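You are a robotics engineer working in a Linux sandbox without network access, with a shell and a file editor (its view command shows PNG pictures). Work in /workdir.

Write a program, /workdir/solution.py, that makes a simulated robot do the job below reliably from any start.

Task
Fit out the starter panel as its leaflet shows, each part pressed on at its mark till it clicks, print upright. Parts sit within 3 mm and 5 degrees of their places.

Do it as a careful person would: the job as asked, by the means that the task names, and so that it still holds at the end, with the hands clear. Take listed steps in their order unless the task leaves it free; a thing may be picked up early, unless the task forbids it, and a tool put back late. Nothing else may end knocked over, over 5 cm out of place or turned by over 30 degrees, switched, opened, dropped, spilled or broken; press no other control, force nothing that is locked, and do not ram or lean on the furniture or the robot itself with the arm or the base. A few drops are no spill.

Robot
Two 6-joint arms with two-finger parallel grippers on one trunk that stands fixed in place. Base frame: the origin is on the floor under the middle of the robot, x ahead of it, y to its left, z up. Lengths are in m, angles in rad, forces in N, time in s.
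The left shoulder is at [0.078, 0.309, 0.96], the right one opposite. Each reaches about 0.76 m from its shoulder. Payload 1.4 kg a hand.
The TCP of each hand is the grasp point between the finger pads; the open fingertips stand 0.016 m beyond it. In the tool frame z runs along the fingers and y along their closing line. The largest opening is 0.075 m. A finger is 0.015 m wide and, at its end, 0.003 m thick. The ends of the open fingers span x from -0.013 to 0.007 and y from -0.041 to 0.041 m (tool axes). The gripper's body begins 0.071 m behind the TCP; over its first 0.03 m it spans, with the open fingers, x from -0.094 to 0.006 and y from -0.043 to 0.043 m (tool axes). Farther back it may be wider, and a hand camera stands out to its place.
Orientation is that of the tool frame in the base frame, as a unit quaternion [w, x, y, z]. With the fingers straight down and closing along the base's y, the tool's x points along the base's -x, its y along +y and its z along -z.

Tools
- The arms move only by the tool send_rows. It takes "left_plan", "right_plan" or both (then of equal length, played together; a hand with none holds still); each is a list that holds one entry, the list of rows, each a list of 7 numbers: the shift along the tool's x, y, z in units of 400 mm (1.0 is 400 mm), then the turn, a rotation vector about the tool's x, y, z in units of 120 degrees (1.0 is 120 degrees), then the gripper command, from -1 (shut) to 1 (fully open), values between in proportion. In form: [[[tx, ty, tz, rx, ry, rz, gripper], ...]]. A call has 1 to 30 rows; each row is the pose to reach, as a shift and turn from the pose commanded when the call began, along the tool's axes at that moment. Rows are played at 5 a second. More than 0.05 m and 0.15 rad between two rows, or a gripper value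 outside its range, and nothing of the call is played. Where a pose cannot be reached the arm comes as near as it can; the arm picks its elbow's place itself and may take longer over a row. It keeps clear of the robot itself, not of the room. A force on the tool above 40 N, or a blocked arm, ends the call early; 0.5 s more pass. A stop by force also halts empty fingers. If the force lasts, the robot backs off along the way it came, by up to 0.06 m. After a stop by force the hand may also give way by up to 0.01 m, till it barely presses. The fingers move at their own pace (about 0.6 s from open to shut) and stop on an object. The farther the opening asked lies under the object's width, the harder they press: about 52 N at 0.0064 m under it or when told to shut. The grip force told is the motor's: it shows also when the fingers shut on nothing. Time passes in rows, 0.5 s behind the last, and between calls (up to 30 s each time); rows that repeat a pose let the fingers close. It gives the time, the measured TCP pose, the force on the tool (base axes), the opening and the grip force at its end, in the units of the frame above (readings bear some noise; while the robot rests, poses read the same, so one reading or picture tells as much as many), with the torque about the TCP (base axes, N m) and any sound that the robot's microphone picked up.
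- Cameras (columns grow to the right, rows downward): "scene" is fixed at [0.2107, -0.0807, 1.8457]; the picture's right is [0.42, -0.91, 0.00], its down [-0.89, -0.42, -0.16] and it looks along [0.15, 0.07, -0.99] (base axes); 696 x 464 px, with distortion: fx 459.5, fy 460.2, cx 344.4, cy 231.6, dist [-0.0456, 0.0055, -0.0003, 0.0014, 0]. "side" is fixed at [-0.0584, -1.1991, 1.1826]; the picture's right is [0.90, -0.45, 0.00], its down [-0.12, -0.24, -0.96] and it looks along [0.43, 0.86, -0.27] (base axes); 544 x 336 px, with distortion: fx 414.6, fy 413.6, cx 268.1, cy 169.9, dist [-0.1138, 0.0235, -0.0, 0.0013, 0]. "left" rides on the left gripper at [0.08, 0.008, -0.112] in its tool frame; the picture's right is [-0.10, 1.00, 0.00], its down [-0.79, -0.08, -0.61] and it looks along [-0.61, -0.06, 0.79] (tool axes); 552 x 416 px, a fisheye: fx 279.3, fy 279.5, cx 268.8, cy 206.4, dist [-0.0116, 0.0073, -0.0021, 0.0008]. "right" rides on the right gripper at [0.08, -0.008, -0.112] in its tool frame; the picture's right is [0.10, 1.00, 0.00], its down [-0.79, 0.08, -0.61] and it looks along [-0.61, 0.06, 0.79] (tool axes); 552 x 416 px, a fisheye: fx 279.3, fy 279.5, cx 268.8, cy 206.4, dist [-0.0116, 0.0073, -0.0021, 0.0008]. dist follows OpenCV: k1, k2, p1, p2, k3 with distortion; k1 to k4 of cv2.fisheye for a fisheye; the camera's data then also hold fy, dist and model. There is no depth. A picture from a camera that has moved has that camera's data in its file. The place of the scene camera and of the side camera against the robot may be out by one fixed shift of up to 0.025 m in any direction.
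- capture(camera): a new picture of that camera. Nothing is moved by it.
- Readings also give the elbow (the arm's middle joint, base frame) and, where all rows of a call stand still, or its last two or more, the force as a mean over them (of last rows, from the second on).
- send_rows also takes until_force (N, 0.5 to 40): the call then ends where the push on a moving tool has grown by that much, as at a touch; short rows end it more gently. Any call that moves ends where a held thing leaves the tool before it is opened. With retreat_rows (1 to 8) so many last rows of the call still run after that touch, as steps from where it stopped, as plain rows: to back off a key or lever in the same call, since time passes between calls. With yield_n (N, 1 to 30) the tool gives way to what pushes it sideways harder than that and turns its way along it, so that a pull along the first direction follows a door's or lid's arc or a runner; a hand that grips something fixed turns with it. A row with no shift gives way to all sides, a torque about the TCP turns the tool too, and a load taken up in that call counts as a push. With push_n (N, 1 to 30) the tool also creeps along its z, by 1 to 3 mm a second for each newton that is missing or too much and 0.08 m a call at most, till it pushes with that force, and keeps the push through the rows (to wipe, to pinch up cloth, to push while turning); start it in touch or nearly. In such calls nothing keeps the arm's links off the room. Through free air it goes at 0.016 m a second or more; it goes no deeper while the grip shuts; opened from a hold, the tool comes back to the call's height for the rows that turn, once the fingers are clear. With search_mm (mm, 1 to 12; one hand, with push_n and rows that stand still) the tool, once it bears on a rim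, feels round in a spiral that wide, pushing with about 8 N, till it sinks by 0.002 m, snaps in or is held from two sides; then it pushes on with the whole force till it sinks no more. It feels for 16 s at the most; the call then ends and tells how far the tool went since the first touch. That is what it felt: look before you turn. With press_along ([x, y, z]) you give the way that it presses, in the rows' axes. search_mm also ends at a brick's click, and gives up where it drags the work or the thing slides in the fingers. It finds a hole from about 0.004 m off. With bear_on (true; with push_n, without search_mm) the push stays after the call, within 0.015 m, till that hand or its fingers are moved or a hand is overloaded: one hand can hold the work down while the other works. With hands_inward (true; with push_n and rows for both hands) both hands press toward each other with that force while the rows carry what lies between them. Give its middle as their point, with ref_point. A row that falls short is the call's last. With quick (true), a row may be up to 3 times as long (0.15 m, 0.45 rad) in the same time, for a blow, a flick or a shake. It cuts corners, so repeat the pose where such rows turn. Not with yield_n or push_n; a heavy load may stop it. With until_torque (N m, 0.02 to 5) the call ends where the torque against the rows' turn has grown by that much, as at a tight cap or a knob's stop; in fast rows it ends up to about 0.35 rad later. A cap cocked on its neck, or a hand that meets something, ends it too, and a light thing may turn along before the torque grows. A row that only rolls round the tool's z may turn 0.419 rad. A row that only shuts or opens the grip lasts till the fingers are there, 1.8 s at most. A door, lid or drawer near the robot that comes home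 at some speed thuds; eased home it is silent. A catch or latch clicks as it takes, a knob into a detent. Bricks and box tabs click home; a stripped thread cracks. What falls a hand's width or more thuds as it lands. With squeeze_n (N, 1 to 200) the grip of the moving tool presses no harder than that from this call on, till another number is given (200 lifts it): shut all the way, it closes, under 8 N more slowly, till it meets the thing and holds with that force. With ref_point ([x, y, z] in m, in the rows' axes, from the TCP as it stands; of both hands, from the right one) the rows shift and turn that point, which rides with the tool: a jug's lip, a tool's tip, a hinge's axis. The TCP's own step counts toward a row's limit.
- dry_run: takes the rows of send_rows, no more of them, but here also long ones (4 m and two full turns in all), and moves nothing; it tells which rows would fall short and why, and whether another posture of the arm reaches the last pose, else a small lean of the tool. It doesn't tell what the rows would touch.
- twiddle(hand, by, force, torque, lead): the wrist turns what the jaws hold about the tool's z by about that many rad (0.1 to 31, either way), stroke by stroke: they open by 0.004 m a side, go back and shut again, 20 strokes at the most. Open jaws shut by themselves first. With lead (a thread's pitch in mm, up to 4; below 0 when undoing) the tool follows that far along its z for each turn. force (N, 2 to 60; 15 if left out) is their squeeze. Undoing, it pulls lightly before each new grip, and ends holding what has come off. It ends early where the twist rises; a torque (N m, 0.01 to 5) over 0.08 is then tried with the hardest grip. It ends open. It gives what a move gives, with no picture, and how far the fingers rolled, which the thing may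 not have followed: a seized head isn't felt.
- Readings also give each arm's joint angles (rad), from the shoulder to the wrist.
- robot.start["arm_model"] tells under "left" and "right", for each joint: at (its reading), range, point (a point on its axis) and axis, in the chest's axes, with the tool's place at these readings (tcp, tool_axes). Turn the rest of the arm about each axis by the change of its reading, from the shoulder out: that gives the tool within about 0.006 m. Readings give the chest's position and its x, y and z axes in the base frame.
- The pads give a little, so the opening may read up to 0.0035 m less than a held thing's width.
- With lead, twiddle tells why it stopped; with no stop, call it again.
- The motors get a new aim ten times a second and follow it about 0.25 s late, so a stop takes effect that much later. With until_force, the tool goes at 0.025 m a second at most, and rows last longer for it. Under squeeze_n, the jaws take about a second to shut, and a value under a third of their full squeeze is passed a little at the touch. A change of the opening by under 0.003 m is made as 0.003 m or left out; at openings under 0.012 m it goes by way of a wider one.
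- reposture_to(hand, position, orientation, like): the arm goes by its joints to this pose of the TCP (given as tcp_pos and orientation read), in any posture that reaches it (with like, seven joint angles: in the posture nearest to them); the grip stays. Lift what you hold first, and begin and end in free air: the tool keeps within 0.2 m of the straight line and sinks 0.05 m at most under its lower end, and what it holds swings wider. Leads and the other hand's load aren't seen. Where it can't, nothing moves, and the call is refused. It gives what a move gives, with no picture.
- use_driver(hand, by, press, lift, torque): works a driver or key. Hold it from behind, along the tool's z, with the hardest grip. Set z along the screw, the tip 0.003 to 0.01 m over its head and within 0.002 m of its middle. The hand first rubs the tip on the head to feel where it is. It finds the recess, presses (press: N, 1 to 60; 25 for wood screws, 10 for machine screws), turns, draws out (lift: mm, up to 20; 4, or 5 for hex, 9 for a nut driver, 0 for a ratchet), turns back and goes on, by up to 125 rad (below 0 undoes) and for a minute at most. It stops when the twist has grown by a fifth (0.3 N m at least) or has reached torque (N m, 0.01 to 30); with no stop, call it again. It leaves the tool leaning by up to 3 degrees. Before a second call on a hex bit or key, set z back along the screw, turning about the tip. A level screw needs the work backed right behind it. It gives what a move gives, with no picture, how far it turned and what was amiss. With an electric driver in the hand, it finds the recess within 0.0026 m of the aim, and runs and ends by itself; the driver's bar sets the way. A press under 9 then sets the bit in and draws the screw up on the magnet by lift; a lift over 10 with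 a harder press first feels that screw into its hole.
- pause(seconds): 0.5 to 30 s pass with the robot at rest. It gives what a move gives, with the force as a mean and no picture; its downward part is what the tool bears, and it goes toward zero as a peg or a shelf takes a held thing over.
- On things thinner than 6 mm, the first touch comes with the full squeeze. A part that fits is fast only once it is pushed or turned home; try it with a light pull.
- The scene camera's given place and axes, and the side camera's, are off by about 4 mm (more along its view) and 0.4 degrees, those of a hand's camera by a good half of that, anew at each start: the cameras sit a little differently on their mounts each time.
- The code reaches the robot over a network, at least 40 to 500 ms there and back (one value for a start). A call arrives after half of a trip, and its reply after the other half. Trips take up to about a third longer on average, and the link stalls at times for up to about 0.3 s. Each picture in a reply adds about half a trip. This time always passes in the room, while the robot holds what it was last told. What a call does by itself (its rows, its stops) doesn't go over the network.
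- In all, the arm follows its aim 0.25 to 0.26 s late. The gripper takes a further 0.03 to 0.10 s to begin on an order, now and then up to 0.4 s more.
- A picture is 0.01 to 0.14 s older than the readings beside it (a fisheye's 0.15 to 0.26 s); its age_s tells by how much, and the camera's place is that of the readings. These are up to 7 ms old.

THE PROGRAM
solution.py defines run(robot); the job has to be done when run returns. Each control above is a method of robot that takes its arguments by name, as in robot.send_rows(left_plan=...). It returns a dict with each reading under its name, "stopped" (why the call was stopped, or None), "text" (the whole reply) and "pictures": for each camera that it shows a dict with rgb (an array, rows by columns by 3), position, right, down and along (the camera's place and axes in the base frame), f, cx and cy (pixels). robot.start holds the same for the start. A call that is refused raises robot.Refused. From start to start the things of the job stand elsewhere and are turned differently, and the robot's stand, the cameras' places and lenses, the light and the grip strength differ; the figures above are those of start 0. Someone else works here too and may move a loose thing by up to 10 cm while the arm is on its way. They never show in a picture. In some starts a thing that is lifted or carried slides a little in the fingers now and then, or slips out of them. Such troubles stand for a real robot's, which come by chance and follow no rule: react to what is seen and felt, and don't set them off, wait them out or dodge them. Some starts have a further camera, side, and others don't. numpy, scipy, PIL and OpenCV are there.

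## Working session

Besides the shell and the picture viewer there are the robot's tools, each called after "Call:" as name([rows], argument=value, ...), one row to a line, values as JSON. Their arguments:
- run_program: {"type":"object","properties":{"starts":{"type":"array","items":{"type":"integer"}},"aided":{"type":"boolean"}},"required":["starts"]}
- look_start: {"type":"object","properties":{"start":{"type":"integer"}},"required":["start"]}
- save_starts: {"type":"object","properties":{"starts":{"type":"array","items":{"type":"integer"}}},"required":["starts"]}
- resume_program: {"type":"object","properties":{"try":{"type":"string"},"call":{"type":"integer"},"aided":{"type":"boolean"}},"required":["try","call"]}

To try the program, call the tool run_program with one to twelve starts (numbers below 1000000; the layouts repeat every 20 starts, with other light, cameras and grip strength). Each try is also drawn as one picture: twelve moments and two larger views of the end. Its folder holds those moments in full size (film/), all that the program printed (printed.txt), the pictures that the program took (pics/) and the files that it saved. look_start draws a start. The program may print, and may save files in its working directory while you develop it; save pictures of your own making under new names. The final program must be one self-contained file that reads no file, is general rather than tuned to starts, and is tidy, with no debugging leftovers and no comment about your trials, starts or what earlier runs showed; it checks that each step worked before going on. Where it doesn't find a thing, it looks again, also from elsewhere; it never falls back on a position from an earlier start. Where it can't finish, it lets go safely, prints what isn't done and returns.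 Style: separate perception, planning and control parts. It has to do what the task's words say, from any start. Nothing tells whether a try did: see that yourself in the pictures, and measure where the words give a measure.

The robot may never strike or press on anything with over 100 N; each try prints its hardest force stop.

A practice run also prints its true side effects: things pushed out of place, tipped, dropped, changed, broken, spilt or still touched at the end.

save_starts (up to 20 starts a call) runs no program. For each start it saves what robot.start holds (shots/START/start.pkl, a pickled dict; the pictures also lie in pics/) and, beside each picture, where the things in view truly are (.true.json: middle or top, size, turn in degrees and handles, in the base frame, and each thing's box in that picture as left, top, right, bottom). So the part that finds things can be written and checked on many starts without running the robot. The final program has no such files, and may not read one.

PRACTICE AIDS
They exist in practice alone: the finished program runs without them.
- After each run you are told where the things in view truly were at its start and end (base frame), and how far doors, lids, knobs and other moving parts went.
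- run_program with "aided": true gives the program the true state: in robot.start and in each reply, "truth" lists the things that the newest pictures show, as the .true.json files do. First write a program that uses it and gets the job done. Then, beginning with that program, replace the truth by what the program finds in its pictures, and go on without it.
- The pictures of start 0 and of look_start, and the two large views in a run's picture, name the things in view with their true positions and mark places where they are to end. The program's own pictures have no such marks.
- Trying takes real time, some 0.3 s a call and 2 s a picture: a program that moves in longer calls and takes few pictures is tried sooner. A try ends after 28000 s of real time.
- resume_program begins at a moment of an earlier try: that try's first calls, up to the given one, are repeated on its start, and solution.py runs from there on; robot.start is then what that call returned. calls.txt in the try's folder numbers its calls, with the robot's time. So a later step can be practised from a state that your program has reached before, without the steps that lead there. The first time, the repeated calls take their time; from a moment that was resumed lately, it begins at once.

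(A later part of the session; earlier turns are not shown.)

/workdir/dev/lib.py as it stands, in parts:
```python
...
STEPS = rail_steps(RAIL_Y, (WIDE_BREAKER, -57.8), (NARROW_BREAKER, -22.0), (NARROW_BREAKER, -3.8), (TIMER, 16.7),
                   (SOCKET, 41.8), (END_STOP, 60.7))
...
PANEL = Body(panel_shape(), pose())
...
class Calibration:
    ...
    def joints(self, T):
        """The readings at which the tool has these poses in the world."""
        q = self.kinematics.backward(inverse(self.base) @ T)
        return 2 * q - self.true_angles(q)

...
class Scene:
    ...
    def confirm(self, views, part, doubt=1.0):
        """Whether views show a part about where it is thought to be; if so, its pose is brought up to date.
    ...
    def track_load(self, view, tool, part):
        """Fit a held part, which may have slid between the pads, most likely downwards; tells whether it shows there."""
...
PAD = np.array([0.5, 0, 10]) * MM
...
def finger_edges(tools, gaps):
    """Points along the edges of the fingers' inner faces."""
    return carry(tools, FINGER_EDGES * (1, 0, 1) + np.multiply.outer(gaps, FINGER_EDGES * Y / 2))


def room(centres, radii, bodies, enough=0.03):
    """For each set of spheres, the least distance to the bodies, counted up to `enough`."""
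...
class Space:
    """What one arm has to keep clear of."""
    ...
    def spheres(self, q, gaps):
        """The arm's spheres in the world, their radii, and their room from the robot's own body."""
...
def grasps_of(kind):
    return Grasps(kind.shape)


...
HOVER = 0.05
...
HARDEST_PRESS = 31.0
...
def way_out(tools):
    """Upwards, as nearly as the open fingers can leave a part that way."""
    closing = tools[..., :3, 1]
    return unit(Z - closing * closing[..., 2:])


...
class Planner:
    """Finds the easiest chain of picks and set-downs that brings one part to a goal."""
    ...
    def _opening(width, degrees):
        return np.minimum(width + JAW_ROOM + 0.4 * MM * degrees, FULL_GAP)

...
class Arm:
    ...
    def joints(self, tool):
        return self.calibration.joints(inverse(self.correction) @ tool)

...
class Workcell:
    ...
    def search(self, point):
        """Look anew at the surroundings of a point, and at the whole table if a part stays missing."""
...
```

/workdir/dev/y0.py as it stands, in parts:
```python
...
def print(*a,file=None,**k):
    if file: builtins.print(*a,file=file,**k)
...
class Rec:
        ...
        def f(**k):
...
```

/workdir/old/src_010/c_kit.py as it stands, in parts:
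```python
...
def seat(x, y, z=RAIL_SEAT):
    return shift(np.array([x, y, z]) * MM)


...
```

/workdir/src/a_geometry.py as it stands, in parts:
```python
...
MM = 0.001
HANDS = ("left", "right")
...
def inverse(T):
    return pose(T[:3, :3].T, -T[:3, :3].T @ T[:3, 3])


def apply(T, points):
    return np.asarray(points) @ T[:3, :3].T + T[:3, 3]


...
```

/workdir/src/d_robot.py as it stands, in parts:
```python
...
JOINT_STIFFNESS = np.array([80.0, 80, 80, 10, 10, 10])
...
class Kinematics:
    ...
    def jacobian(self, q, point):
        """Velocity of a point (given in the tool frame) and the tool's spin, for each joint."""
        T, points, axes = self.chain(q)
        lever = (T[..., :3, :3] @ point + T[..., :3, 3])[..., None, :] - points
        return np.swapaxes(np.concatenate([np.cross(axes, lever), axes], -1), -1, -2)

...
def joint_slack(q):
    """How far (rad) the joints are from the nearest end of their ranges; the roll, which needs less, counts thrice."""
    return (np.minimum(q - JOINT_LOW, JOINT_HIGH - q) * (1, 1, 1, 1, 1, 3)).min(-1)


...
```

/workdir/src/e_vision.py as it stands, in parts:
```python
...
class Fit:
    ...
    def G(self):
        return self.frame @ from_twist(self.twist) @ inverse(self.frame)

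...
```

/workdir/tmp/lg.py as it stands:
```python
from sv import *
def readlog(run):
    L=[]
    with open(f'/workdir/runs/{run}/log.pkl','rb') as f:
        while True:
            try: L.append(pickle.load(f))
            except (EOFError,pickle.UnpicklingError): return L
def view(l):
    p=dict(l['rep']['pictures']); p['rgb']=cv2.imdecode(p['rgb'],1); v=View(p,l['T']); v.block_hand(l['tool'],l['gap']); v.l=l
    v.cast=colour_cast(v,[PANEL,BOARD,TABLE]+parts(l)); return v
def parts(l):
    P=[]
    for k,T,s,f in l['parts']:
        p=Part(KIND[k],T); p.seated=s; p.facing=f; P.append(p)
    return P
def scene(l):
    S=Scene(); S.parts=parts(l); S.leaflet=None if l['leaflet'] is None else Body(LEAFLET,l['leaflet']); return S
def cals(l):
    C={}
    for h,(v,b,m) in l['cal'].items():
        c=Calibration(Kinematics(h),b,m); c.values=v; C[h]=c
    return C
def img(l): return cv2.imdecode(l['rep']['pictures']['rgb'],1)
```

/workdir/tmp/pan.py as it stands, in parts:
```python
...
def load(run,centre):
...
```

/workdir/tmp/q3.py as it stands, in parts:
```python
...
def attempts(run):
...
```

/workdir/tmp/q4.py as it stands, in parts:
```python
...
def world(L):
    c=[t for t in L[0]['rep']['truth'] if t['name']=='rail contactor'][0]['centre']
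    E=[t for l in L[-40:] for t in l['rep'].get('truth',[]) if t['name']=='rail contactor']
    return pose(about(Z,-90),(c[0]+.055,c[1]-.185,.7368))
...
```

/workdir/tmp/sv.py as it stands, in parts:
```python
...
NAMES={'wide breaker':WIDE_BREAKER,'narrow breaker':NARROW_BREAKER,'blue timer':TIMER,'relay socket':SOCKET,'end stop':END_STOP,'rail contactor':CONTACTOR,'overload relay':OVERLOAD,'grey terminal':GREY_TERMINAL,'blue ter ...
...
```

```bash
cd /workdir/tmp; cat > p7.py <<'E'
from lg import *
np.set_printoptions(precision=1)
run,n,k=sys.argv[1],int(sys.argv[2]),int(sys.argv[3])
L=readlog(run)
while 'T' not in L[n]: n-=1
l=L[n]; S=scene(l); C=cals(l); step=STEPS[k]; G=grasps_of(step.kind); obs=[PANEL,S.leaflet]+S.fitted
for h in HANDS:
    t=step.seat@G.T; i=np.flatnonzero((t[:,2,2]<-.25)&(abs(t[:,2,1])<.7)); t=t[i]; a=t.copy(); a[:,:3,3]+=HOVER*way_out(a); op=Planner._opening(G.width[i],0); c=C[h]
    q,qa=c.joints(t),c.joints(a); sp=Space(c,[]); ce,ra,own=sp.spheres(q,op); th=room(ce,ra,obs); fe=room(finger_edges(t,G.width[i]),.5*MM,obs,.018)
    aims=q-HARDEST_PRESS*c.jacobian(q,PAD)[:,2]/JOINT_STIFFNESS; R=[]
    for j in range(len(i)):
        m=np.array([(joint_slack(q[j])-.09)*100,(joint_slack(qa[j])-.06)*100,(joint_slack(aims[j])-.01)*100,own[j]*1000,th[j]*1000,fe[j]*1000]); R.append((m.min(),m.round(1),q[j],t[j,:3,2],t[j,:3,1],apply(G.T[i[j]],PAD)*1000))
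    for r in sorted(R,key=lambda r:-r[0])[:6]: print(h[0],*r[1:])
E
python p7.py 014_start46 341 4; sed -n 1,139p ../src/d_robot.py | grep -n -A32 "^FINGER\|^HAND_\|^def finger_corners" | head -70
```

```text
l [11.6  0.7 29.7 30.  -1.9 -1.7] [ 0.6  1.2  0.7  1.   1.3 -0.9] [ 0.3  0.  -1. ] [0. 1. 0.] [ 0.   0.  13.2]
l [29.9 23.9 48.6 30.  -2.3  1.7] [ 0.6  1.2  0.9  0.8  1.2 -0.9] [ 0.4  0.  -0.9] [0. 1. 0.] [ 8.9  0.  13.2]
l [32.8 27.  51.3 30.  -2.7 -1.7] [ 0.5  1.1  0.9  0.8  1.2 -0.9] [ 0.4  0.  -0.9] [0. 1. 0.] [ 4.   0.  13.2]
l [30.7 22.5 49.4 30.   0.7 -3.3] [ 0.5  1.1  0.9  0.9  1.2 -0.9] [ 0.4  0.  -0.9] [0. 1. 0.] [ 4.   0.  29.3]
l [ 8.  -4.4 26.2 30.   1.5  2.2] [ 0.6  1.3  0.7  1.   1.3 -0.9] [ 0.3  0.  -1. ] [0. 1. 0.] [ 4.   0.  13.2]
l [14.8  5.1 32.9 30.  -4.3 -4.7] [ 0.6  1.2  0.7  1.   1.3 -0.9] [ 0.3  0.  -1. ] [0. 1. 0.] [-4.   0.  13.2]
r [32.2 35.  69.  30.  10.1  9.8] [ 0.3  1.1  1.6 -0.5  0.4 -0.6] [-1.   0.  -0.3] [ 0. -1. -0.] [ 4.   0.  29.3]
r [42.4 45.3 82.6 30.   9.6  9.3] [ 0.4  1.   1.5 -0.2  0.5 -0.8] [-0.9  0.  -0.4] [ 0. -1. -0.] [ 4.   0.  29.3]
r [53.9 56.8 86.7 30.   9.1  8.8] [ 0.4  1.   1.5  0.1  0.7 -0.8] [-0.9  0.  -0.5] [ 0. -1. -0.] [ 4.   0.  29.3]
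r [65.9 68.9 86.9 30.   6.9  7.2] [ 0.4  1.   1.4  0.2  0.8 -0.9] [-0.8  0.  -0.6] [ 0. -1. -0.] [ 4.   0.  29.3]
r [32.8 35.7 69.2 30.   6.2  5.9] [ 0.3  1.1  1.6 -0.5  0.5 -0.6] [-1.   0.  -0.3] [ 0. -1. -0.] [ 0.   0.  29.3]
r [43.  45.8 82.7 30.   5.6  5.3] [ 0.4  1.   1.5 -0.2  0.6 -0.7] [-0.9  0.  -0.4] [ 0. -1. -0.] [ 0.   0.  29.3]
109:FINGER_SECTIONS = np.array([(16, -5, 6, 3), (-11, -31, 6, 6.4), (-32, -52, 6, 15.5), (-46, -94, 6, 22), (-64, -94, 6, 24)])
110:FINGER_HULL = np.array([(16, -6, 7, 3), (-46, -94, 7, 20), (-64, -94, 7, 24)])
111-
112-
113-def finger_section(z):
114-    return [np.interp(-z, -FINGER_HULL[:, 0], FINGER_HULL[:, k]) for k in (1, 2, 3)]
115-
116-
117:def finger_corners(side, gap):
118-    """The corners of each stretch of one finger, in the tool frame."""
119-    rings = np.array([[(x, side * (gap / MM / 2 + y), z) for x in (back, front) for y in (0, thickness)]
120-                      for z, back, front, thickness in FINGER_SECTIONS]) * MM
121-    return [np.vstack(pair) for pair in zip(rings, rings[1:])]
122-
123-
124-def hand_spheres():
125-    """Spheres that fill the shut hand: centres, radii, and the finger (-1, 1, or 0 for none) each moves with."""
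126-    spheres = [(x, y, -74, 13, 0) for x in (-83, -57, -31, -5) for y in (-33, -11, 11, 33)]
127-    spheres += [(-44, 0, z, 34, 0) for z in (-110, -138, -166)] + [(84, 0, -117, 22, 0), (35, 0, -112, 10, 0)]
128-    for z in (14.5, 9, 2, -6, -15, -26, -38, -53):
129-        back, front, thickness = finger_section(z)
130-        radius = thickness / 2
131-        count = int(np.ceil((front - back - thickness) / max(7, 1.3 * radius))) + 1
132-        spheres += [(x, side * radius, z, radius, side)
133-                    for x in np.linspace(back + 1.4 * radius, front - radius, count) for side in SIDES]
134-    spheres = np.array(spheres, float)
135-    return spheres[:, :3] * MM, spheres[:, 3] * MM, spheres[:, 4]
136-
137-
138:HAND_CENTRES, HAND_RADII, HAND_SIDES = hand_spheres()
139:FINGER_EDGES = np.array([(x * MM, side, z * MM) for z in range(16, -46, -4) for x in finger_section(z)[:2] for side in SIDES])
```

```bash
cd /workdir; for v in 010 013; do echo "== $v"; awk '/    def (press|lower|slide|nudge)\(/{f=1;print;next} /    def /{f=0} f' old/src_$v/k_arm.py; awk '/    def (press_home|enter)\(/{f=1;print;next} /    def /{f=0} f' old/src_$v/l_skills.py; done; grep -n -A14 "def true_angles" src/f_calibration.py; grep -n -B1 -A12 "^class Calibration" src/f_calibration.py
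```

```text
== 010
== 013
    def lower(self, point, height):
        """Lower a point of the tool frame by the shoulder alone, so that its way there is certain."""
        step = SHOULDER * max(height / -self.jacobian(point)[2, 1], LEAST_STEPS[1])
        if self._step(step).any():
            self._step(step, 0.005)

    def press(self, point, force, sideways=None):
        """Bear on what a point of the tool frame rests on with this force (world axes), and meanwhile shift
        that point sideways.  The shoulder takes up the arm's give."""
        jacobian = self.jacobian(point)
        before = self.calibration.true_angles(self.q, self.drift, self.torques)
        self.torques = force @ jacobian[:3]
        give = jacobian @ (self.calibration.true_angles(self.q, self.drift, self.torques) - before)
        step = SHOULDER * (max(give[2], 0) / -jacobian[2, 1] + 0.002)
        if sideways is not None:
            weights = sliding_weights(jacobian, 0, (0.02, 0.02, 0.02))
            step += plan_nudge(weights @ jacobian * (1, 0, 0, 1, 1, 0), np.r_[sideways, 0, 0, 0, 0] - weights @ give)
        self._step(step, pace=0.3)

    def enter(self, goal, rim, leeway):
        """Line the held part up just over the rim of its seat, and lower it in."""
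        jacobian, size = self.arm.jacobian(self.foot), self.load.shape.size
        slant = 2.5 * MM * jacobian[:3, 1] / jacobian[2, 1]
        slant[0] = max(slant[0], 0.2 * MM - leeway)
        weights = sliding_weights(jacobian, 0.25, (0.02, 0.04, max(0.025, size[0] / 2)))
        self.bring(shift(rim * Z + slant) @ goal, 0.75 * MM, weights, rounds=3)
        self.arm.lower(self.foot, self.miss(goal)[2] - rim + 3.5 * MM)

    def press_home(self, goal, rim, snug):
        """Press harder and harder, and steer the part back over its seat meanwhile, till it clicks or strays.
        `snug` leans it on its neighbour."""
        for force in np.linspace(5, HARDEST_PRESS, 6):
            if self.arm.clicked:
                return
            self.watch_load(False)
            miss = self.miss(goal)[:3]
            note("   F%.0f" % force, self.miss(goal) * 1000)
            if np.abs(miss[:2]).max() > (4 if force < 18 else 2) * MM:
                return
            lean = -1.5 * snug * X
            if miss[2] > rim - 1.3 * MM and abs(miss[1]) > 0.7 * MM:
                lean = lean - 3 * np.sign(miss[1]) * Y
            self.arm.press(self.foot, lean - force * Z, -miss[:2] if abs(miss[0]) > 0.8 * MM else None)

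90:    def true_angles(self, q, drift=0, pressing=0):
91-        """`drift` tells for each joint (-1 to 1) which way it last moved, `pressing` its torque on what the hand touches."""
92-        torques, play = self._loads(q, drift, pressing)
93-        return q + self.values[6:12] + self.values[18:24] * torques + self.values[24:] * play
94-
95-    def tool(self, q, drift=0, pressing=0):
96-        return self.base @ self.kinematics.forward(self.true_angles(q, drift, pressing))
97-
98-    def jacobian(self, q, point):
99-        """As the kinematics', in the world's axes."""
100-        return np.kron(np.eye(2), self.base[:3, :3]) @ self.kinematics.jacobian(self.true_angles(q), point)
101-
102-    def joints(self, T):
103-        """The readings at which the tool has these poses in the world."""
104-        q = self.kinematics.backward(inverse(self.base) @ T)
66-
67:class Calibration:
68-    """Learns from sightings of the panel how an arm's joint readings place its hand in the world.
69-
70-    The unknowns, six of each: the robot's place, the joints' zeros, the camera's seat on the hand, the
71-    joints' sag under weight and their play."""
72-
73-    USUAL = np.r_[np.zeros(18), 0.0007, 0.0007, 0.0005, 0.01, 0.009, 0.01, 0.0018, 0.0005, 0.0005, 0.0018, 0.0018, 0.0015]
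74-    SIGMA = np.r_[0.02, 0.02, 0.02, 0.005, 0.008, 0.02, 0.015, 0.012, 0.012, 0.04, 0.03, 0.045, [0.003] * 3, [0.005] * 3,
75-                  1e-4, 4e-4, 6e-4, 0.004, 0.004, 0.004, [0.001] * 6]
76-    NOISE = np.diag([0.6 * MM] * 3 + [0.003] * 3) ** 2
77-    FINGERTIPS = np.array([(5, -39, 15.5), (5, 39, 15.5)]) * MM
78-
79-    def __init__(self, kinematics, base, mount):
```

```bash
cd /workdir; python - <<'E'
import sys,glob; sys.path.insert(0,'tmp')
from q3 import *
for run in sorted(glob.glob('runs/014*')):
    for a in attempts(run):
        if a['step'] in (0,6,7,14,16):
            F=a['F']; print(run[-2:],'%2d%s%d'%(a['step'],a['hand'],a['k']),'at r(%d,%d,%d)'%tuple(a['atv'][3:]),'stir y%.1f yaw%d'%(F[0][1],F[0][5]) if F else '','z',' '.join('%.0f'%f[2] for f in F),'' if a['ok'] else 'NO',end=' | ')
    print()
E
```

```text
40  0R0 at r(1,-4,-1) stir y-0.4 yaw0 z 7 4 1  | 40  6L0 at r(-5,5,6) stir y0.3 yaw8 z 6 4 2 -0  | 40  7R0 at r(0,-3,-3) stir y-0.1 yaw-2 z 7 3 1 -1  | 
41  0R0 at r(-4,5,-1) stir y-0.4 yaw-1 z 7 4 1  | 41  6L0 at r(-5,6,2) stir y0.9 yaw4 z 6 4 1 -1  | 41  7R0 at r(2,3,-8) stir y-0.1 yaw-8 z 6 4 3 0  | 41 14R0 at r(0,0,-8) stir y-0.9 yaw-8 z 4 1 1 1  | 41 16L0 at r(1,2,-1) stir y0.3 yaw-1 z 4 -1 -2 -3  | 
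42  0L0 at r(-4,0,-17) stir y0.9 yaw-16 z 6 3 2 2  | 42  6L0 at r(-4,6,7) stir y0.4 yaw8 z 7 3 1 -1  | 42  7R0 at r(-4,8,-16) stir y0.2 yaw-16 z 7 4 4 3 NO | 42  7R1 at r(15,-5,-11) stir y-0.2 yaw-9 z 6 4 2 -2  | 42 14R0 at r(-4,2,11) stir y-0.6 yaw13 z 4 -1 -1 -2  | 42 16L0 at r(-5,8,-2) stir y0.5 yaw0 z 8 -0 -2  | 
43  0L0 at r(-1,-1,0) stir y-0.1 yaw1 z 7 4 0 -2  | 43  6L0 at r(-3,-1,3) stir y0.7 yaw2 z 6 4 2 -1  | 43  7R0 at r(-9,5,11) stir y-1.2 yaw12 z 7 3 -0 -2  | 43 14R0 at r(-10,2,4) stir y-2.0 yaw11 z 6 -0 -1 -4  | 
44  0L0 at r(-10,1,-3) stir y-0.6 yaw-3 z 7 3 -0  | 44  6L0 at r(-1,3,-5) stir y0.5 yaw-6 z 6 3 1 -1  | 44  7R0 at r(-5,4,8) stir y0.1 yaw9 z 7 4 2 0  | 44 14R0 at r(5,8,10) stir y0.9 yaw9 z 2 -1 -1 -2  | 44 16L0 at r(4,4,1) stir y0.6 yaw0 z 6 -1 -2  | 
45  0R0 at r(3,3,0) stir y0.6 yaw0 z 7 6 1  | 45  6L0 at r(-2,3,25) stir y-0.2 yaw25 z 6 4 3 3 NO | 45  6L1 at r(0,1,-1) stir y0.7 yaw0 z 7 4 1 -2  | 45  7L0 at r(2,-1,0) stir y0.5 yaw4 z 7 3 1 -2  | 45 14R0 at r(1,5,-4) stir y-2.5 yaw0 z 5 3 3 1 NO | 45 14R1 at r(-3,5,-12) stir y-2.9 yaw-2 z 5 3 3 1 NO | 45 14R2 at r(-6,6,-15) stir y-2.3 yaw-10 z 5 3 2 0 NO | 45 14R3 at r(-6,7,-13) stir y-3.7 yaw-7 z 5 4 3 NO | 45 14R4 at r(-5,2,-6) stir y-2.6 yaw0 z 5 4 3 1 NO | 45 14R0 at r(-1,0,-4) stir y-0.3 yaw0 z 4 -1 -3  | 45 16L0 at r(-1,4,-5) stir y-0.3 yaw-5 z 8 -0 -2 -3  | 
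46  0L0 at r(-10,6,14) stir y0.2 yaw14 z 8 4 4 4  | 46  6L0 at r(0,0,-16) stir y0.4 yaw-18 z 7 4 4 3 NO | 46  6L1 at r(2,0,-5) stir y0.4 yaw-7 z 7 3 1 -1  | 46  7R0 at r(-2,4,-12) stir y0.5 yaw-12 z 7 4 2 -2  | 46 14R0 at r(-6,5,9) stir y-0.2 yaw11 z 2 -0 -0  | 46 16L0 at r(0,-3,0) stir y-0.3 yaw0 z 7 6 6 5 NO | 46 16L1 at r(4,2,1) stir y1.0 yaw1 z 10 7 6 6 NO | 46 16L2 at r(18,-6,0) stir y0.1 yaw-1 z 7 -0 -2  | 
47  0L0 at r(4,-6,4) stir y0.4 yaw4 z 6 4 -0  | 47  6L0 at r(4,-1,-5) stir y0.1 yaw-5 z 6 4 2 -1  | 47  7L0 at r(-2,-2,-1) stir y0.2 yaw-1 z 6 4 1 -1  | 47 14R0 at r(-20,3,2) stir y0.5 yaw2 z 7 3 2 1 NO | 47 14R1 at r(-12,7,8) stir y-0.8 yaw12 z 1 -1 -2  | 47 16L0 at r(0,4,0) stir y1.4 yaw0 z 8 -0 -2  | 
48  0L0 at r(-6,9,-11) stir y0.7 yaw-13 z 7 4 4 -1  | 48  6R0 at r(-12,3,-7) stir y-2.2 yaw-5 z 9 6 5 2  | 48  7L0 at r(-5,7,-22) stir y-0.3 yaw-22 z 7 4 3 3 NO | 48  7L1 at r(4,0,18) stir y0.2 yaw18 z 6 3 3 3  | 
49  0R0 at r(-2,5,-5) stir y-0.5 yaw0 z 7 3 -1  | 49  6L0 at r(-5,5,4) stir y-0.2 yaw3 z 7 3 -0 -2  | 49  7R0 at r(12,3,7) stir y0.1 yaw8 z 5 4 1 -1  | 49 14R0 at r(2,8,7) stir y-0.4 yaw7 z 6 1 0 -1  | 49 16L0 at r(1,3,0) stir y-0.5 yaw1 z 6 -1 -3  | 
```

```bash
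cd /workdir/tmp; python q4.py 014_start45 979,991 1009,1015 | cut -c1-130; python q3.py -s14,15,16 ../runs/014_start4[3567] | cut -c1-170; python q3.py -b -s0,1,2,3,4,5,8,9,10,11,13 ../runs/014_start4[0369] | cut -c1-170
```

```text
979 n read [  0.4   3.4   8.9] true [  0.8   2.0   8.6] -90.0 1 ask 0 Fz -1  
980 n read [  0.1   2.4   8.9] true [  0.8   1.0   8.6] -91.0 1 ask 0 Fz -1  
981 n read [  0.0   2.3   8.9] true [  0.8   2.0   8.6] -90.0 1 ask 0 Fz -2  
982 n read [ -0.0   2.7   9.0] true [  0.8   2.0   8.6] -90.0 1 ask 0 Fz -1  
983   seen [ -0.4   1.8   8.4] true [  0.8   2.0   8.6] -90.0 1 
984 n read [  0.3   0.9   4.4] true [  1.8   1.0   5.6] -90.0 1 ask 0 Fz 2  
985   read [ -5.9  -0.7   6.1] true [ -3.2   1.0   5.6] -90.0 2 ask 0 Fz -0  
986   read [ -1.9  -3.2   5.0] true [  0.8  -2.0   4.6] -90.0 1 ask 0 Fz -1  
987 n read [ -1.7  -3.2   2.8] true [  0.8  -1.0   4.6] -90.0 1 ask -12 Fz 11  
988 n read [ -2.1  -3.2   2.6] true [  0.8  -1.0   4.6] -90.0 1 ask -18 Fz 18  
989 n read [ -0.5  -4.1   0.8] true [  0.8  -1.0   4.6] -90.0 1 ask -25 Fz 23  
990 n read [  0.7  -4.9  -4.1] true [  0.8  -1.0   4.6] -90.0 0 ask -31 Fz 29  
991 f read [  9.3  -0.1  51.0] true [  9.8  -1.0  50.6] -90.0 1 ask 0 Fz -4  

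1009 n read [ -1.2   0.8   5.3] true [  0.8   1.0   5.6] -91.0 1 ask 0 Fz -3  
1010 n read [ -1.0   0.9   5.2] true [  0.8   2.0   5.6] -91.0 1 ask 0 Fz -2  
1011   seen [ -0.6   1.5   5.4] true [  1.8   1.0   5.6] -91.0 1 
1012 n read [  1.6  -0.4   3.2] true [  2.8   0.0   4.6] -91.0 1 ask 0 Fz 2  
1013 n read [  1.5  -0.6   3.1] true [  2.8   0.0   4.6] -91.0 1 ask 0 Fz 2  
1014   read [ -5.7  -0.9   5.7] true [ -2.2   1.0   5.6] -90.0 2 ask 0 Fz -1  
1015   read [ -2.6  -3.3   4.9] true [ -0.2  -3.0   4.6] -90.0 1 ask 0 Fz -0  

../runs/014_start43
14R0 #1146 z(-0.4,-0.0) g-0.7 linf at0.7 m0.87 low 0.9,0.5,4| -1.2,-2.0,6 -1.7,0.3,-0 -1.2,0.1,-1 -0.2,-0.3,-4 r(-16,-15,9) OK -0.4,1.4
15L0 #1213 z(-0.0,-0.0) g0.1 linf at4.2 m0.83 low 8.0,1.4,11| 7.2,0.9,13 r(-13,-23,-14) no
15L0 #1285 z(-0.0,-0.0) g-0.0 linf at2.3 m0.83 low 4.9,1.9,11| 5.9,5.2,12 r(-9,-13,-8) no
15L1 #1314 z(-0.0,-0.0) g-0.1 linf at4.2 m0.83 low 6.1,0.5,10| 5.0,1.1,12 r(-1,-19,-10) no
15L2 #1342 z(-0.0,-0.0) g-0.1 linf at2.4 m0.75 low 3.8,0.7,10| 4.4,1.9,12 7.4,2.2,10 r(-9,-21,-13) no
15L3 #1368 z(-0.0,-0.0) g-0.1 linf at3.6 m0.84 low 5.0,1.4,10| 4.0,1.4,12 7.1,2.3,10 r(-8,-21,-8) no
15L4 #1395 z(-0.0,-0.0) g-0.2 linf at3.7 m0.85 low 3.8,-1.6,10| 4.3,2.1,12 7.2,2.8,11 r(-1,-17,-13) no
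../runs/014_start45
14R0 #983 z(-0.4,-0.0) g0.5 linf at0.6 m0.89 low 0.3,0.9,4| -0.8,-2.5,5 -1.2,-2.2,3 -1.7,-2.6,3 -0.4,-3.9,1 r(-10,-5,4) no
14R1 #1011 z(-0.4,-0.0) g0.7 linf at0.7 m0.89 low 2.1,-1.4,3| -2.1,-2.9,5 -3.4,-3.1,3 -3.1,-3.7,3 -2.1,-4.8,1 r(-14,0,2) no
14R2 #1031 z(-0.4,-0.0) g0.9 linf at0.7 m0.90 low 0.7,-0.5,3| -1.4,-2.3,5 -2.3,-2.4,3 -2.0,-2.9,2 -1.2,-4.4,0 r(-21,4,-6) no
14R3 #1053 z(-0.4,-0.0) g1.0 linf at0.6 m0.89 low 0.5,-0.3,3| -2.9,-3.7,5 -4.4,-4.2,4 -4.4,-5.1,3 r(-22,12,-1) no
14R4 #1069 z(-0.4,-0.0) g1.1 linf at0.6 m0.89 low 0.5,0.2,3| -2.3,-2.6,5 -3.4,-2.7,4 -3.2,-3.5,3 -2.0,-5.0,1 r(-27,5,2) no
14R0 #1111 z(-0.3,-0.0) g1.0 linf at0.4 m0.84 low 1.1,0.2,3| -2.1,-0.3,4 -2.4,-0.3,-1 -2.1,-0.9,-3 r(-3,-7,3) OK 0.1,0.4
16L0 #1234 z(0.1,-0.0) g0.0 linf at0.7 m0.93 low 0.1,-0.6,7| -0.7,-0.3,8 -0.8,-0.3,-0 0.6,-1.0,-2 1.2,-1.0,-3 r(-8,10,-5) OK 0.0,0.3
../runs/014_start46
14R0 #899 z(0.0,0.3) g-0.1 linf at0.5 m0.85 low 0.1,-0.6,2| -0.1,-0.2,2 -1.0,-0.3,-0 -2.1,-0.2,-0 r(-7,0,15) OK -0.0,0.2
16L0 #946 z(0.1,-0.0) g0.0 linf at0.9 m0.82 low -1.6,0.0,7| -1.0,-0.3,7 0.5,-2.3,6 1.2,-2.7,6 1.4,-2.9,5 r(-12,3,-5) no
16L1 #965 z(0.1,-0.0) g0.0 linf at0.6 m0.88 low 0.7,0.9,9| -0.3,1.0,10 -0.2,-0.8,7 0.4,-1.8,6 0.7,-1.7,6 r(-12,7,-2) no
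16L2 #995 z(0.1,-0.0) g0.0 linf at0.8 m0.89 low -0.9,-1.7,7| 1.1,0.1,7 0.4,-0.1,-0 1.2,0.3,-2 r(19,-1,-2) OK 0.2,0.1
../runs/014_start47
14R0 #1090 z(-0.4,-0.0) g-0.6 linf at2.1 m0.87 low 1.3,-2.4,4| -2.1,0.5,7 -1.7,-0.5,3 -1.4,-1.9,2 -0.3,-2.9,1 r(-37,-8,5) no
14R1 #1117 z(-0.4,-0.0) g-0.6 linf at0.7 m0.89 low 0.5,-0.6,0| -1.3,-0.8,1 -2.1,-1.6,-1 -2.2,-2.4,-2 r(-24,-7,19) OK -0.6,1.2
15R0 #1147 z(-0.7,-0.0) g1.2 linf at0.4 m0.88 low -0.2,-0.1,8| -1.7,-1.8,10 -2.0,-1.7,8 -2.5,-3.7,7 -2.0,-6.3,3 r(-20,2,18) no
15R1 #1169 z(-0.7,-0.0) g0.7 linf at0.4 m0.88 low -0.2,0.7,7| -3.5,-1.0,10 -2.6,-0.4,8 -2.8,-1.8,6 -3.0,-4.1,5 r(-22,17,22) no
15R2 #1199 z(-0.7,-0.0) g1.0 linf at0.9 m0.89 low -1.9,1.7,8| -1.3,-2.9,9 -2.1,-3.5,8 -2.5,-5.0,7 r(-19,21,20) no
15R3 #1224 z(-0.7,-0.0) g1.0 linf at0.7 m0.90 low -0.7,1.1,8| -2.4,-2.6,9 -3.3,-3.1,8 -3.6,-4.8,7 r(-7,12,29) no
15R4 #1242 z(-0.7,-0.0) g1.6 linf at0.5 m0.89 low -0.0,0.2,8| -1.9,-0.2,10 -1.0,-2.3,8 -2.5,-3.1,7 -2.4,-5.5,5 r(-22,5,16) no
15L0 #1284 z(0.2,-0.0) g-0.2 linf at0.7 m0.75 low 0.4,0.4,6| 0.3,0.8,7 1.7,1.2,3 0.9,0.1,-0 -0.1,-1.4,-4 r(-8,3,-19) OK -0.4,0.2
16L0 #1317 z(0.1,0.0) g0.0 linf at0.5 m0.92 low -0.0,-0.3,7| 1.8,1.4,8 0.2,-0.4,-0 0.0,-0.5,-2 r(-5,13,-4) OK -0.7,0.2
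../runs/014_start40
 1R0 #269 z(-0.5,0.0) g0.9 l0.1 at0.7 m0.79 low 0.6,-0.1,6| 1.8,0.8,10 4.5,0.1,0 r(-23,-8,5) no
 1R1 #294 z(-0.5,0.0) g0.9 l0.1 at1.3 m0.79 low 1.6,-0.5,6| 0.3,4.2,10 4.5,-0.5,-0 r(-19,-20,0) no
 3R0 #508 z(-0.6,0.1) g0.9 l-0.1 at0.2 m0.69 low 1.1,-0.5,4| 0.1,-1.9,6 1.1,-1.1,4 0.1,-0.7,3 3.1,-2.1,-1 r(-26,-6,-9) no
 3R1 #533 z(-0.6,0.1) g0.9 l-0.1 at0.7 m0.85 low -0.0,-1.0,6| -1.8,1.4,9 0.2,-2.8,6 -0.3,-3.0,6 -0.5,-5.5,4 r(-39,0,-4) no
 3R2 #559 z(-0.6,0.1) g0.9 l-0.1 at0.7 m0.84 low 0.7,-0.7,4| 1.4,0.6,6 2.4,0.4,-0 2.1,-0.5,-1 1.2,-1.0,-1 r(-22,12,12) no
 3R3 #586 z(-0.6,0.1) g0.9 l-0.1 at1.8 m0.83 low 2.4,0.3,6| 1.7,0.1,8 1.3,-0.0,-0 0.9,-0.0,-1 0.3,-0.4,-1 r(-14,5,5) no
 3R4 #607 z(-0.6,0.1) g0.9 l-0.1 at0.4 m0.84 low 0.4,0.9,8| 1.0,2.9,12 0.9,-1.7,6 0.6,-2.0,6 0.3,-3.5,5 r(-23,6,15) no
 8R0 #912 z(-0.6,0.0) g-0.2 l0.1 at0.6 m0.78 low 0.8,-2.0,4| 0.1,-0.2,6 4.1,-0.1,-1 3.9,-1.0,-1 3.5,-1.5,-1 r(-13,-16,1) no
 9R0 #987 z(-0.6,0.0) g-0.3 l0.1 at0.5 m0.78 low 0.8,-0.7,5| -0.8,0.9,8 2.7,-1.1,1 2.0,-0.9,1 1.7,-3.4,0 r(-16,2,11) no
 9R1 #1004 z(-0.6,0.0) g-0.3 l0.1 at0.3 m0.76 low 0.7,-1.4,4| 0.1,0.1,4 3.7,0.0,0 2.1,-1.0,1 2.6,-2.5,0 r(-16,-11,2) no
 9R2 #1022 z(-0.6,0.0) g-0.3 l0.1 at0.3 m0.71 low 0.2,-1.1,5| -0.0,-1.9,7 4.1,-0.8,0 3.2,-0.6,0 2.3,-1.0,1 r(-8,-5,5) no
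 9R3 #1043 z(-0.6,0.0) g-0.3 l0.1 at0.5 m0.74 low 0.3,-0.1,5| -0.8,-0.5,5 2.3,-0.9,0 1.9,-1.2,1 0.9,-2.6,1 r(-14,-7,6) no
 9R4 #1063 z(-0.6,0.0) g-0.3 l0.1 at0.5 m0.75 low 0.7,-0.6,6| 0.3,1.6,8 4.4,-0.9,0 3.6,-1.7,0 3.1,-3.4,0 r(-16,-14,1) no
10R0 #1152 z(-0.6,0.0) g-0.9 l0.1 at0.7 m0.79 low 1.4,-0.8,6| 1.3,0.3,7 4.1,-0.4,-0 3.1,-1.1,-0 2.5,-1.2,0 r(-10,-5,9) no
10R1 #1179 z(-0.6,0.0) g-0.9 l0.1 at0.3 m0.79 low 0.7,-0.7,6| 0.1,-0.0,6 0.5,0.3,4 -0.1,-0.4,2 0.4,-0.5,0 r(-10,8,6) no
10R2 #1196 z(-0.6,0.0) g-0.9 l0.1 at0.5 m0.80 low 0.3,-1.5,5| 1.2,-1.6,7 6.0,-0.5,-0 r(-18,-16,-11) no
../runs/014_start43
 5R0 #401 z(-0.4,0.0) g0.2 l0.1 at0.7 m0.75 low 0.3,-0.1,5| -0.6,-0.2,6 -0.4,0.5,4 -0.1,0.2,4 1.2,-2.1,2 r(-15,-2,10) no
 5R1 #432 z(-0.4,0.0) g0.2 l0.1 at1.8 m0.85 low 2.0,-0.8,6| -0.2,-0.3,6 -0.1,0.1,5 0.3,0.2,4 0.6,-1.1,3 r(-16,-10,15) no
 5R2 #458 z(-0.4,0.0) g0.2 l0.1 at1.2 m0.86 low -0.2,0.3,6| 0.1,-0.0,7 0.2,0.2,4 0.9,0.4,3 1.9,-1.7,1 r(-32,-3,-13) no
 5R3 #483 z(-0.4,0.0) g0.2 l0.1 at1.3 m0.84 low -0.5,0.2,6| -1.4,-0.7,8 0.0,0.6,4 0.6,-0.2,4 1.9,-1.3,2 r(-18,-15,3) no
 5R4 #497 z(-0.4,0.0) g0.2 l0.1 at0.7 m0.84 low 1.8,-1.1,1| 0.9,0.3,3 0.9,-0.3,-1 0.7,-0.7,-1 1.6,-1.4,-2 r(-20,-14,-3) no
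../runs/014_start46
 2L0 #189 z(0.3,-0.0) g0.9 l-0.1 at1.0 m0.70 low 0.7,-0.4,6| 4.0,4.0,14 3.5,-0.6,7 3.6,-1.5,6 3.7,-2.2,5 r(-15,6,-17) no
 3L0 #284 z(0.4,0.0) g0.4 l0.1 at0.7 m0.75 low 0.4,-0.3,6| 4.5,2.8,13 4.2,-1.7,5 4.7,-2.6,4 r(-13,7,-11) no
 3L1 #317 z(0.4,0.0) g0.4 l0.1 at1.1 m0.77 low 2.4,0.2,7| 3.0,3.9,10 4.4,0.8,4 4.7,0.5,0 r(-2,-2,-12) no
../runs/014_start49
 3L0 #287 z(0.3,0.0) g0.9 l-0.2 at0.8 m0.79 low 0.6,-0.7,6| 1.8,-0.1,7 4.6,-0.3,2 r(-5,-5,10) no
 3L1 #299 z(0.3,0.0) g0.9 l-0.2 at0.4 m0.76 low 0.3,1.3,8| -0.1,-2.1,10 0.8,-3.6,4 1.3,-2.9,4 2.1,-3.2,3 r(-13,0,-4) no
 4R0 #385 z(-0.3,0.0) g0.4 l0.1 at0.6 m0.86 low 1.5,-0.6,6| 0.5,-1.3,6 4.6,-0.7,-1 r(-7,-14,1) no
 4R1 #408 z(-0.3,0.0) g0.4 l0.1 at0.5 m0.86 low 1.4,-1.0,4| -0.3,0.9,5 4.4,0.8,-1 4.5,0.6,-2 5.3,-0.4,-4 r(-11,-19,-16) no
 4R2 #434 z(-0.3,0.0) g0.4 l0.1 at0.6 m0.86 low 0.5,-0.1,7| 1.7,0.3,8 5.2,0.3,-1 r(-2,-9,5) no
 4R3 #447 z(-0.3,0.0) g0.4 l0.1 at0.3 m0.88 low 0.9,-0.7,5| -0.4,-0.2,6 4.5,0.3,-1 4.9,0.3,-2 r(1,-20,3) no
 5R0 #501 z(-0.5,0.0) g0.3 l0.2 at0.7 m0.39 low 0.6,-0.0,7| -0.1,0.1,8 1.3,1.1,4 2.3,1.4,0 2.6,-0.0,-0 r(0,3,-3) no
 5R1 #525 z(-0.5,0.0) g0.3 l0.2 at1.5 m0.86 low 1.3,-0.8,7| -0.1,0.2,8 1.1,1.6,4 2.0,2.0,0 2.1,0.3,-1 r(-4,-6,-13) no
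 5R2 #552 z(-0.5,0.0) g0.3 l0.2 at0.3 m0.86 low -0.1,-0.3,7| 0.1,-0.0,8 2.5,1.2,4 2.5,1.0,0 2.9,1.5,-0 r(0,-14,-8) no
```

```bash
cd /workdir/tmp; ls -la ../runs/01[0-3]*/log.pkl | awk '{print $5,$9}'; cat ed.py; grep -n -A22 "^PAINT" ../src/b_shapes.py | head -30; cat > e1.py <<'E'
# cache: pictures on which a loose part was confirmed, and those with in-hand fits
from lg import *
from q4 import world
import re,glob
C=[];H=[]
for run in sys.argv[1:]:
    L=readlog(run); W=world(L); L={l['n']:l for l in L}; n=0
    for s in open(f'/workdir/runs/{run}/out.txt'):
        m=re.search(r'#(\d+) m\S+ e\S+\s+(confirm (.*?) ([\d.]+) moved|load \[)',s)
        if not m or int(m.group(1)) not in L or s.count('#')>1: continue
        l=L[int(m.group(1))]
        if 'T' not in l: continue
        P=parts(l); pad=apply(l['tool'],PAD)
        if m.group(3):
            c=[i for i,p in enumerate(P) if p.kind.name==m.group(3)]; i=min(c,key=lambda i:np.linalg.norm(P[i].middle-pad))
        else: i=l['load']
        p=P[i]; tr=[t for t in l['rep']['truth'] if NAMES.get(t['name']) is p.kind]
        if not tr: continue
        t=min(tr,key=lambda t:np.linalg.norm(apply(inverse(W),t['centre'])-p.middle)); c=apply(inverse(W),t['centre'])
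        l={k:l[k] for k in ('n','T','tool','gap','parts','leaflet','load')}|{'rep':{'pictures':l['rep']['pictures']}}
        (C if m.group(3) else H).append((run,l,i,c,t.get('tilt',0)))
print(len(C),len(H)); pickle.dump(C,open('/tmp/e_C.pkl','wb')); pickle.dump(H,open('/tmp/e_H.pkl','wb'))
E
python e1.py 014_start4{1,2,4,5,6,7} $(cd ../runs; for d in 013*; do [ -f $d/log.pkl ] && echo $d; done)
```

```text
15793 ../runs/011_start22/log.pkl
87247 ../runs/011_start4/log.pkl
729313 ../runs/012_start22/log.pkl
729326 ../runs/012_start4/log.pkl
36611557 ../runs/013_start20/log.pkl
38292206 ../runs/013_start4/log.pkl
def sub(f,a,b,n=1):
    import glob; p=glob.glob('/workdir/src/'+f+'*')[0] if '/' not in f else '/workdir/'+f
    s=open(p).read(); assert s.count(a)>=1 and (n==0 or s.count(a)==n),(f,a,s.count(a)); open(p,'w').write(s.replace(a,b))
def between(f,a,z,b):
    import glob; p=glob.glob('/workdir/src/'+f+'*')[0] if '/' not in f else '/workdir/'+f
    s=open(p).read(); assert s.count(a)==1,(f,a,s.count(a)); i=s.index(a); j=s.index(z,i+1) if z else len(s); open(p,'w').write(s[:i]+b+s[j:])
7:PAINTS = {
8-    "wood": (162, 119, 72), "table": (122, 116, 97), "steel": (185, 172, 153), "duct": (135, 127, 113),
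9-    "white": (200, 182, 152), "light": (180, 164, 139), "grey": (150, 138, 120), "slate": (85, 77, 65),
10-    "black": (58, 52, 44), "ink": (40, 36, 31), "navy": (55, 80, 105), "blue": (58, 78, 120),
11-    "green": (72, 126, 65), "orange": (184, 92, 25), "red": (150, 55, 40), "yellow": (195, 165, 59),
12-    "slot": (12, 11, 10), "paper": (215, 196, 168), "unknown": (110, 105, 100),
13-}
14:PAINT = {name: index for index, name in enumerate(PAINTS)}
15:PAINT_RGB = np.array(list(PAINTS.values()), float)
16-CORNER_SIGNS = np.array(list(itertools.product((0, 1), repeat=3)))
17-
18-
19-def box(paint, x, y, z):
20-    """A box from three spans; a single number is a width centred on zero."""
21-    spans = [(-s / 2, s / 2) if np.isscalar(s) else sorted(s) for s in (x, y, z)]
22-    return PAINT[paint], np.array(spans, float).T * MM
23-
24-
25-def around(middle, width):
26-    return middle - width / 2, middle + width / 2
27-
28-
29-class Shape:
30-    """Solid boxes, flush patches of other paint on them, and thin printed lines."""
31-
32-    def __init__(self, solids, patches=(), lines=(), spacing=3 * MM):
33-        boxes = list(solids) + list(patches)
34-        self.solids = len(solids)
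35-        self.paint = np.array([b[0] for b in boxes])
36-        proud = 2e-7 * np.arange(len(boxes))[:, None]
741 745
```

```bash
cd /workdir/tmp; cat > e2.py <<'E'
from lg import *
import collections
mode=sys.argv[1]; tag=sys.argv[2]; R=[]
for run,l,i,c,tt in pickle.load(open(f'/tmp/e_{mode}.pkl','rb')):
    S=scene(l); p=S.parts[i]; v=view(l); tilt=lambda:np.degrees(np.arccos(np.clip(p.T[2,2],-1,1)))
    e0=(p.middle-c)*1000; t0=tilt()-tt
    if mode=='C':
        M=[]; import libn; libn.note=lambda *a,**k:M.append(a); ok=S.confirm([v],p); m=float(M[-1][2])
    else:
        M=[]; import libn; libn.note=lambda *a,**k:M.append(a); ok=S.track_load(v,l['tool'],p); m=max(map(float,M[-1][1]))
    R.append((run,l['n'],p.kind.name,p.seated,e0,t0,(p.middle-c)*1000,tilt()-tt,m,ok))
pickle.dump(R,open(f'/tmp/r_{mode}_{tag}.pkl','wb'))
E
cat > e3.py <<'E'
import sys,pickle,numpy as np
np.set_printoptions(precision=1,suppress=True)
mode=sys.argv[1]; A={t:pickle.load(open(f'/tmp/r_{mode}_{t}.pkl','rb')) for t in sys.argv[2:] if t[0]!='-'}
N=lambda e:np.linalg.norm(e)
for k in sorted({r[2] for r in list(A.values())[0]})+['']:
    s='%-15s'%k
    for j,(t,R) in enumerate(A.items()):
        R=[r for r in R if k in r[2] and N(r[4])<15]
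        if j==0: s+='n%3d before %.2f %.2f'%(len(R),np.sqrt(np.mean([N(r[4])**2 for r in R])),np.sqrt(np.mean([r[5]**2 for r in R])))
        s+=' | %s %.2f %.2f bad %2d m %.2f/%.2f no %d'%(t,np.sqrt(np.mean([N(r[6])**2 for r in R])),np.sqrt(np.mean([r[7]**2 for r in R])),sum(N(r[6])>3 or abs(r[7])>3 for r in R),np.mean([r[8] for r in R]),np.percentile([r[8] for r in R],5),sum(not r[9] for r in R))
    print(s)
if '-v' in sys.argv:
    for r in list(A.values())[-1]:
        if N(r[4])<15 and (N(r[6])>3.5 or abs(r[7])>3.5 or not r[9]): print(r[0][2:3],r[0][9:],r[1],r[2][:10],'S'*r[3],r[4],'%.0f'%r[5],'>',r[6],'%.0f'%r[7],'m%.2f'%r[8])
E
time (python e2.py C old & python e2.py H old; wait); python e3.py C old -v; python e3.py H old
```

```text
blue terminal  n 55 before 1.44 1.86 | old 1.19 0.47 bad  1 m 0.74/0.56 no 0
contact block  n 21 before 1.39 0.61 | old 1.50 0.33 bad  2 m 0.77/0.64 no 0
contactor      n 27 before 0.99 0.61 | old 0.76 0.29 bad  0 m 0.81/0.73 no 0
end stop       n103 before 2.06 8.92 | old 2.30 8.90 bad  9 m 0.76/0.57 no 2
green terminal n 50 before 1.19 0.69 | old 1.49 0.30 bad  3 m 0.70/0.58 no 0
grey terminal  n171 before 1.37 1.55 | old 1.32 1.39 bad  4 m 0.72/0.57 no 6
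narrow breaker n 56 before 0.88 0.55 | old 0.88 0.35 bad  0 m 0.73/0.62 no 0
orange relay   n 33 before 2.35 0.72 | old 2.00 0.58 bad  5 m 0.58/0.32 no 6
overload relay n 33 before 0.99 0.67 | old 0.76 0.35 bad  0 m 0.74/0.68 no 0
relay socket   n 48 before 1.47 0.67 | old 1.17 0.44 bad  0 m 0.77/0.64 no 0
timer          n 84 before 1.85 1.39 | old 1.20 0.59 bad  1 m 0.76/0.64 no 0
wide breaker   n 58 before 1.36 1.52 | old 0.95 0.35 bad  0 m 0.77/0.64 no 0
               n739 before 1.55 3.53 | old 1.44 3.41 bad 25 m 0.74/0.58 no 14
4 41 276 timer  [-0.1  0.2 -0.8] 1 > [-0.2 -1.  -1.3] 4 m0.82
4 41 539 grey termi  [ 2.8 -0.8 -0. ] -0 > [ 3.6 -1.7  0.2] 0 m0.68
4 42 477 end stop  [-0.6  2.2 -0.3] 0 > [-1.4  3.4 -0.1] 0 m0.73
4 42 694 grey termi S [-0.5  0.   0.3] -2 > [-0.5  0.   0.3] -2 m0.00
4 42 981 end stop  [ 2.5  0.4 -0.6] -0 > [ 3.5  0.3 -0.4] -0 m0.84
4 42 1002 end stop  [-1.3 -6.7 -7.8] -20 > [-1.3 -6.7 -7.8] -20 m0.39
4 42 1066 end stop  [ 2.4  0.3 -0.6] -0 > [ 3.6  0.6 -0.3] -0 m0.83
4 44 369 end stop  [-0.1 -0.1  0.1] -0 > [-3.5  0.3  0.1] 0 m0.70
4 44 371 end stop  [-3.5  0.3  0.1] 0 > [-4.4  0.7  0.3] 0 m0.57
4 44 533 grey termi S [-0.6  0.   0.3] 0 > [-0.6  0.   0.3] 0 m0.00
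4 44 755 green term  [-3.3  0.5 -0.1] -0 > [-5.4  1.   0.2] -0 m0.74
4 44 1336 orange rel  [ 0.9 -0.4  0.5] 1 > [ 0.9 -0.4  0.5] 1 m0.38
4 44 1362 orange rel  [2.6 0.8 4.2] 1 > [2.6 0.8 4.2] 1 m0.26
4 45 344 end stop  [-10.3  -3.2   7.4] -88 > [-10.3  -3.2   7.4] -88 m0.27
4 45 609 grey termi S [0.3 0.  0.3] -1 > [0.3 0.  0.3] -1 m0.00
4 45 757 blue termi  [ 1. -0. -4.] -2 > [ 1.  -1.2 -3.6] -1 m0.85
4 45 964 contact bl  [ 1.1  0.5 -1.2] -2 > [ 1.   2.8 -2. ] -1 m0.80
4 45 1179 orange rel  [-1.8 -2.1 -2.2] 2 > [-1.8 -2.1 -2.2] 2 m0.36
4 45 1181 orange rel  [-1.8 -2.1 -2.2] 2 > [-1.8 -2.1 -2.2] 2 m0.37
4 45 1183 orange rel  [ 0.1 -1.   0.5] 0 > [ 0.1 -1.   0.5] 0 m0.40
4 45 1214 orange rel  [-2.7 -2.9 -1.2] 1 > [-2.7 -2.9 -1.2] 1 m0.27
4 47 714 grey termi S [-0.4  0.   0.3] -1 > [-0.4  0.   0.3] -1 m0.00
4 47 739 grey termi  [-1.4  0.4 -0.1] -0 > [-3.5  0.9 -0.2] -0 m0.84
4 47 836 grey termi  [ 0.4 -7.2 -7. ] -18 > [ 0.4 -7.2 -7. ] -18 m0.38
4 47 931 green term  [-2.7  0.4 -0.3] -0 > [-3.5  0.9  0.1] -0 m0.76
3 4 511 end stop  [-0.1 -0.4  0.1] -0 > [-4.6  0.  -0. ] -0 m0.71
3 4 513 end stop  [-4.5  0.  -0. ] -0 > [-5.8  0.4  0.3] -0 m0.55
3 4 715 grey termi S [-0.8  0.   0.3] -1 > [-0.8  0.   0.3] -1 m0.00
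blue terminal  n 65 before 2.08 1.04 | old 2.05 1.41 bad 12 m 0.83/0.77 no 0
contact block  n 20 before 1.65 0.54 | old 1.44 0.66 bad  1 m 0.87/0.83 no 0
contactor      n 36 before 0.93 0.46 | old 0.84 0.44 bad  0 m 0.84/0.81 no 0
end stop       n 63 before 2.00 2.37 | old 2.15 2.83 bad  9 m 0.90/0.79 no 0
green terminal n 73 before 1.99 0.89 | old 1.91 0.93 bad  9 m 0.86/0.76 no 0
grey terminal  n166 before 1.65 0.89 | old 1.39 3.75 bad  9 m 0.78/0.68 no 4
narrow breaker n 75 before 1.33 0.47 | old 1.28 0.49 bad  2 m 0.76/0.68 no 0
orange relay   n 32 before 2.73 5.02 | old 3.07 5.66 bad 16 m 0.88/0.77 no 0
overload relay n 43 before 1.09 0.47 | old 0.91 0.47 bad  0 m 0.78/0.72 no 0
relay socket   n 72 before 1.50 1.04 | old 1.57 1.06 bad  4 m 0.82/0.39 no 4
timer          n 65 before 1.96 0.93 | old 1.28 0.61 bad  2 m 0.77/0.66 no 0
wide breaker   n 35 before 2.30 2.70 | old 2.39 2.25 bad  3 m 0.78/0.71 no 1
               n745 before 1.79 1.57 | old 1.70 2.42 bad 67 m 0.81/0.69 no 9
real	0m28.758s
user	0m50.978s
sys	0m2.948s
```

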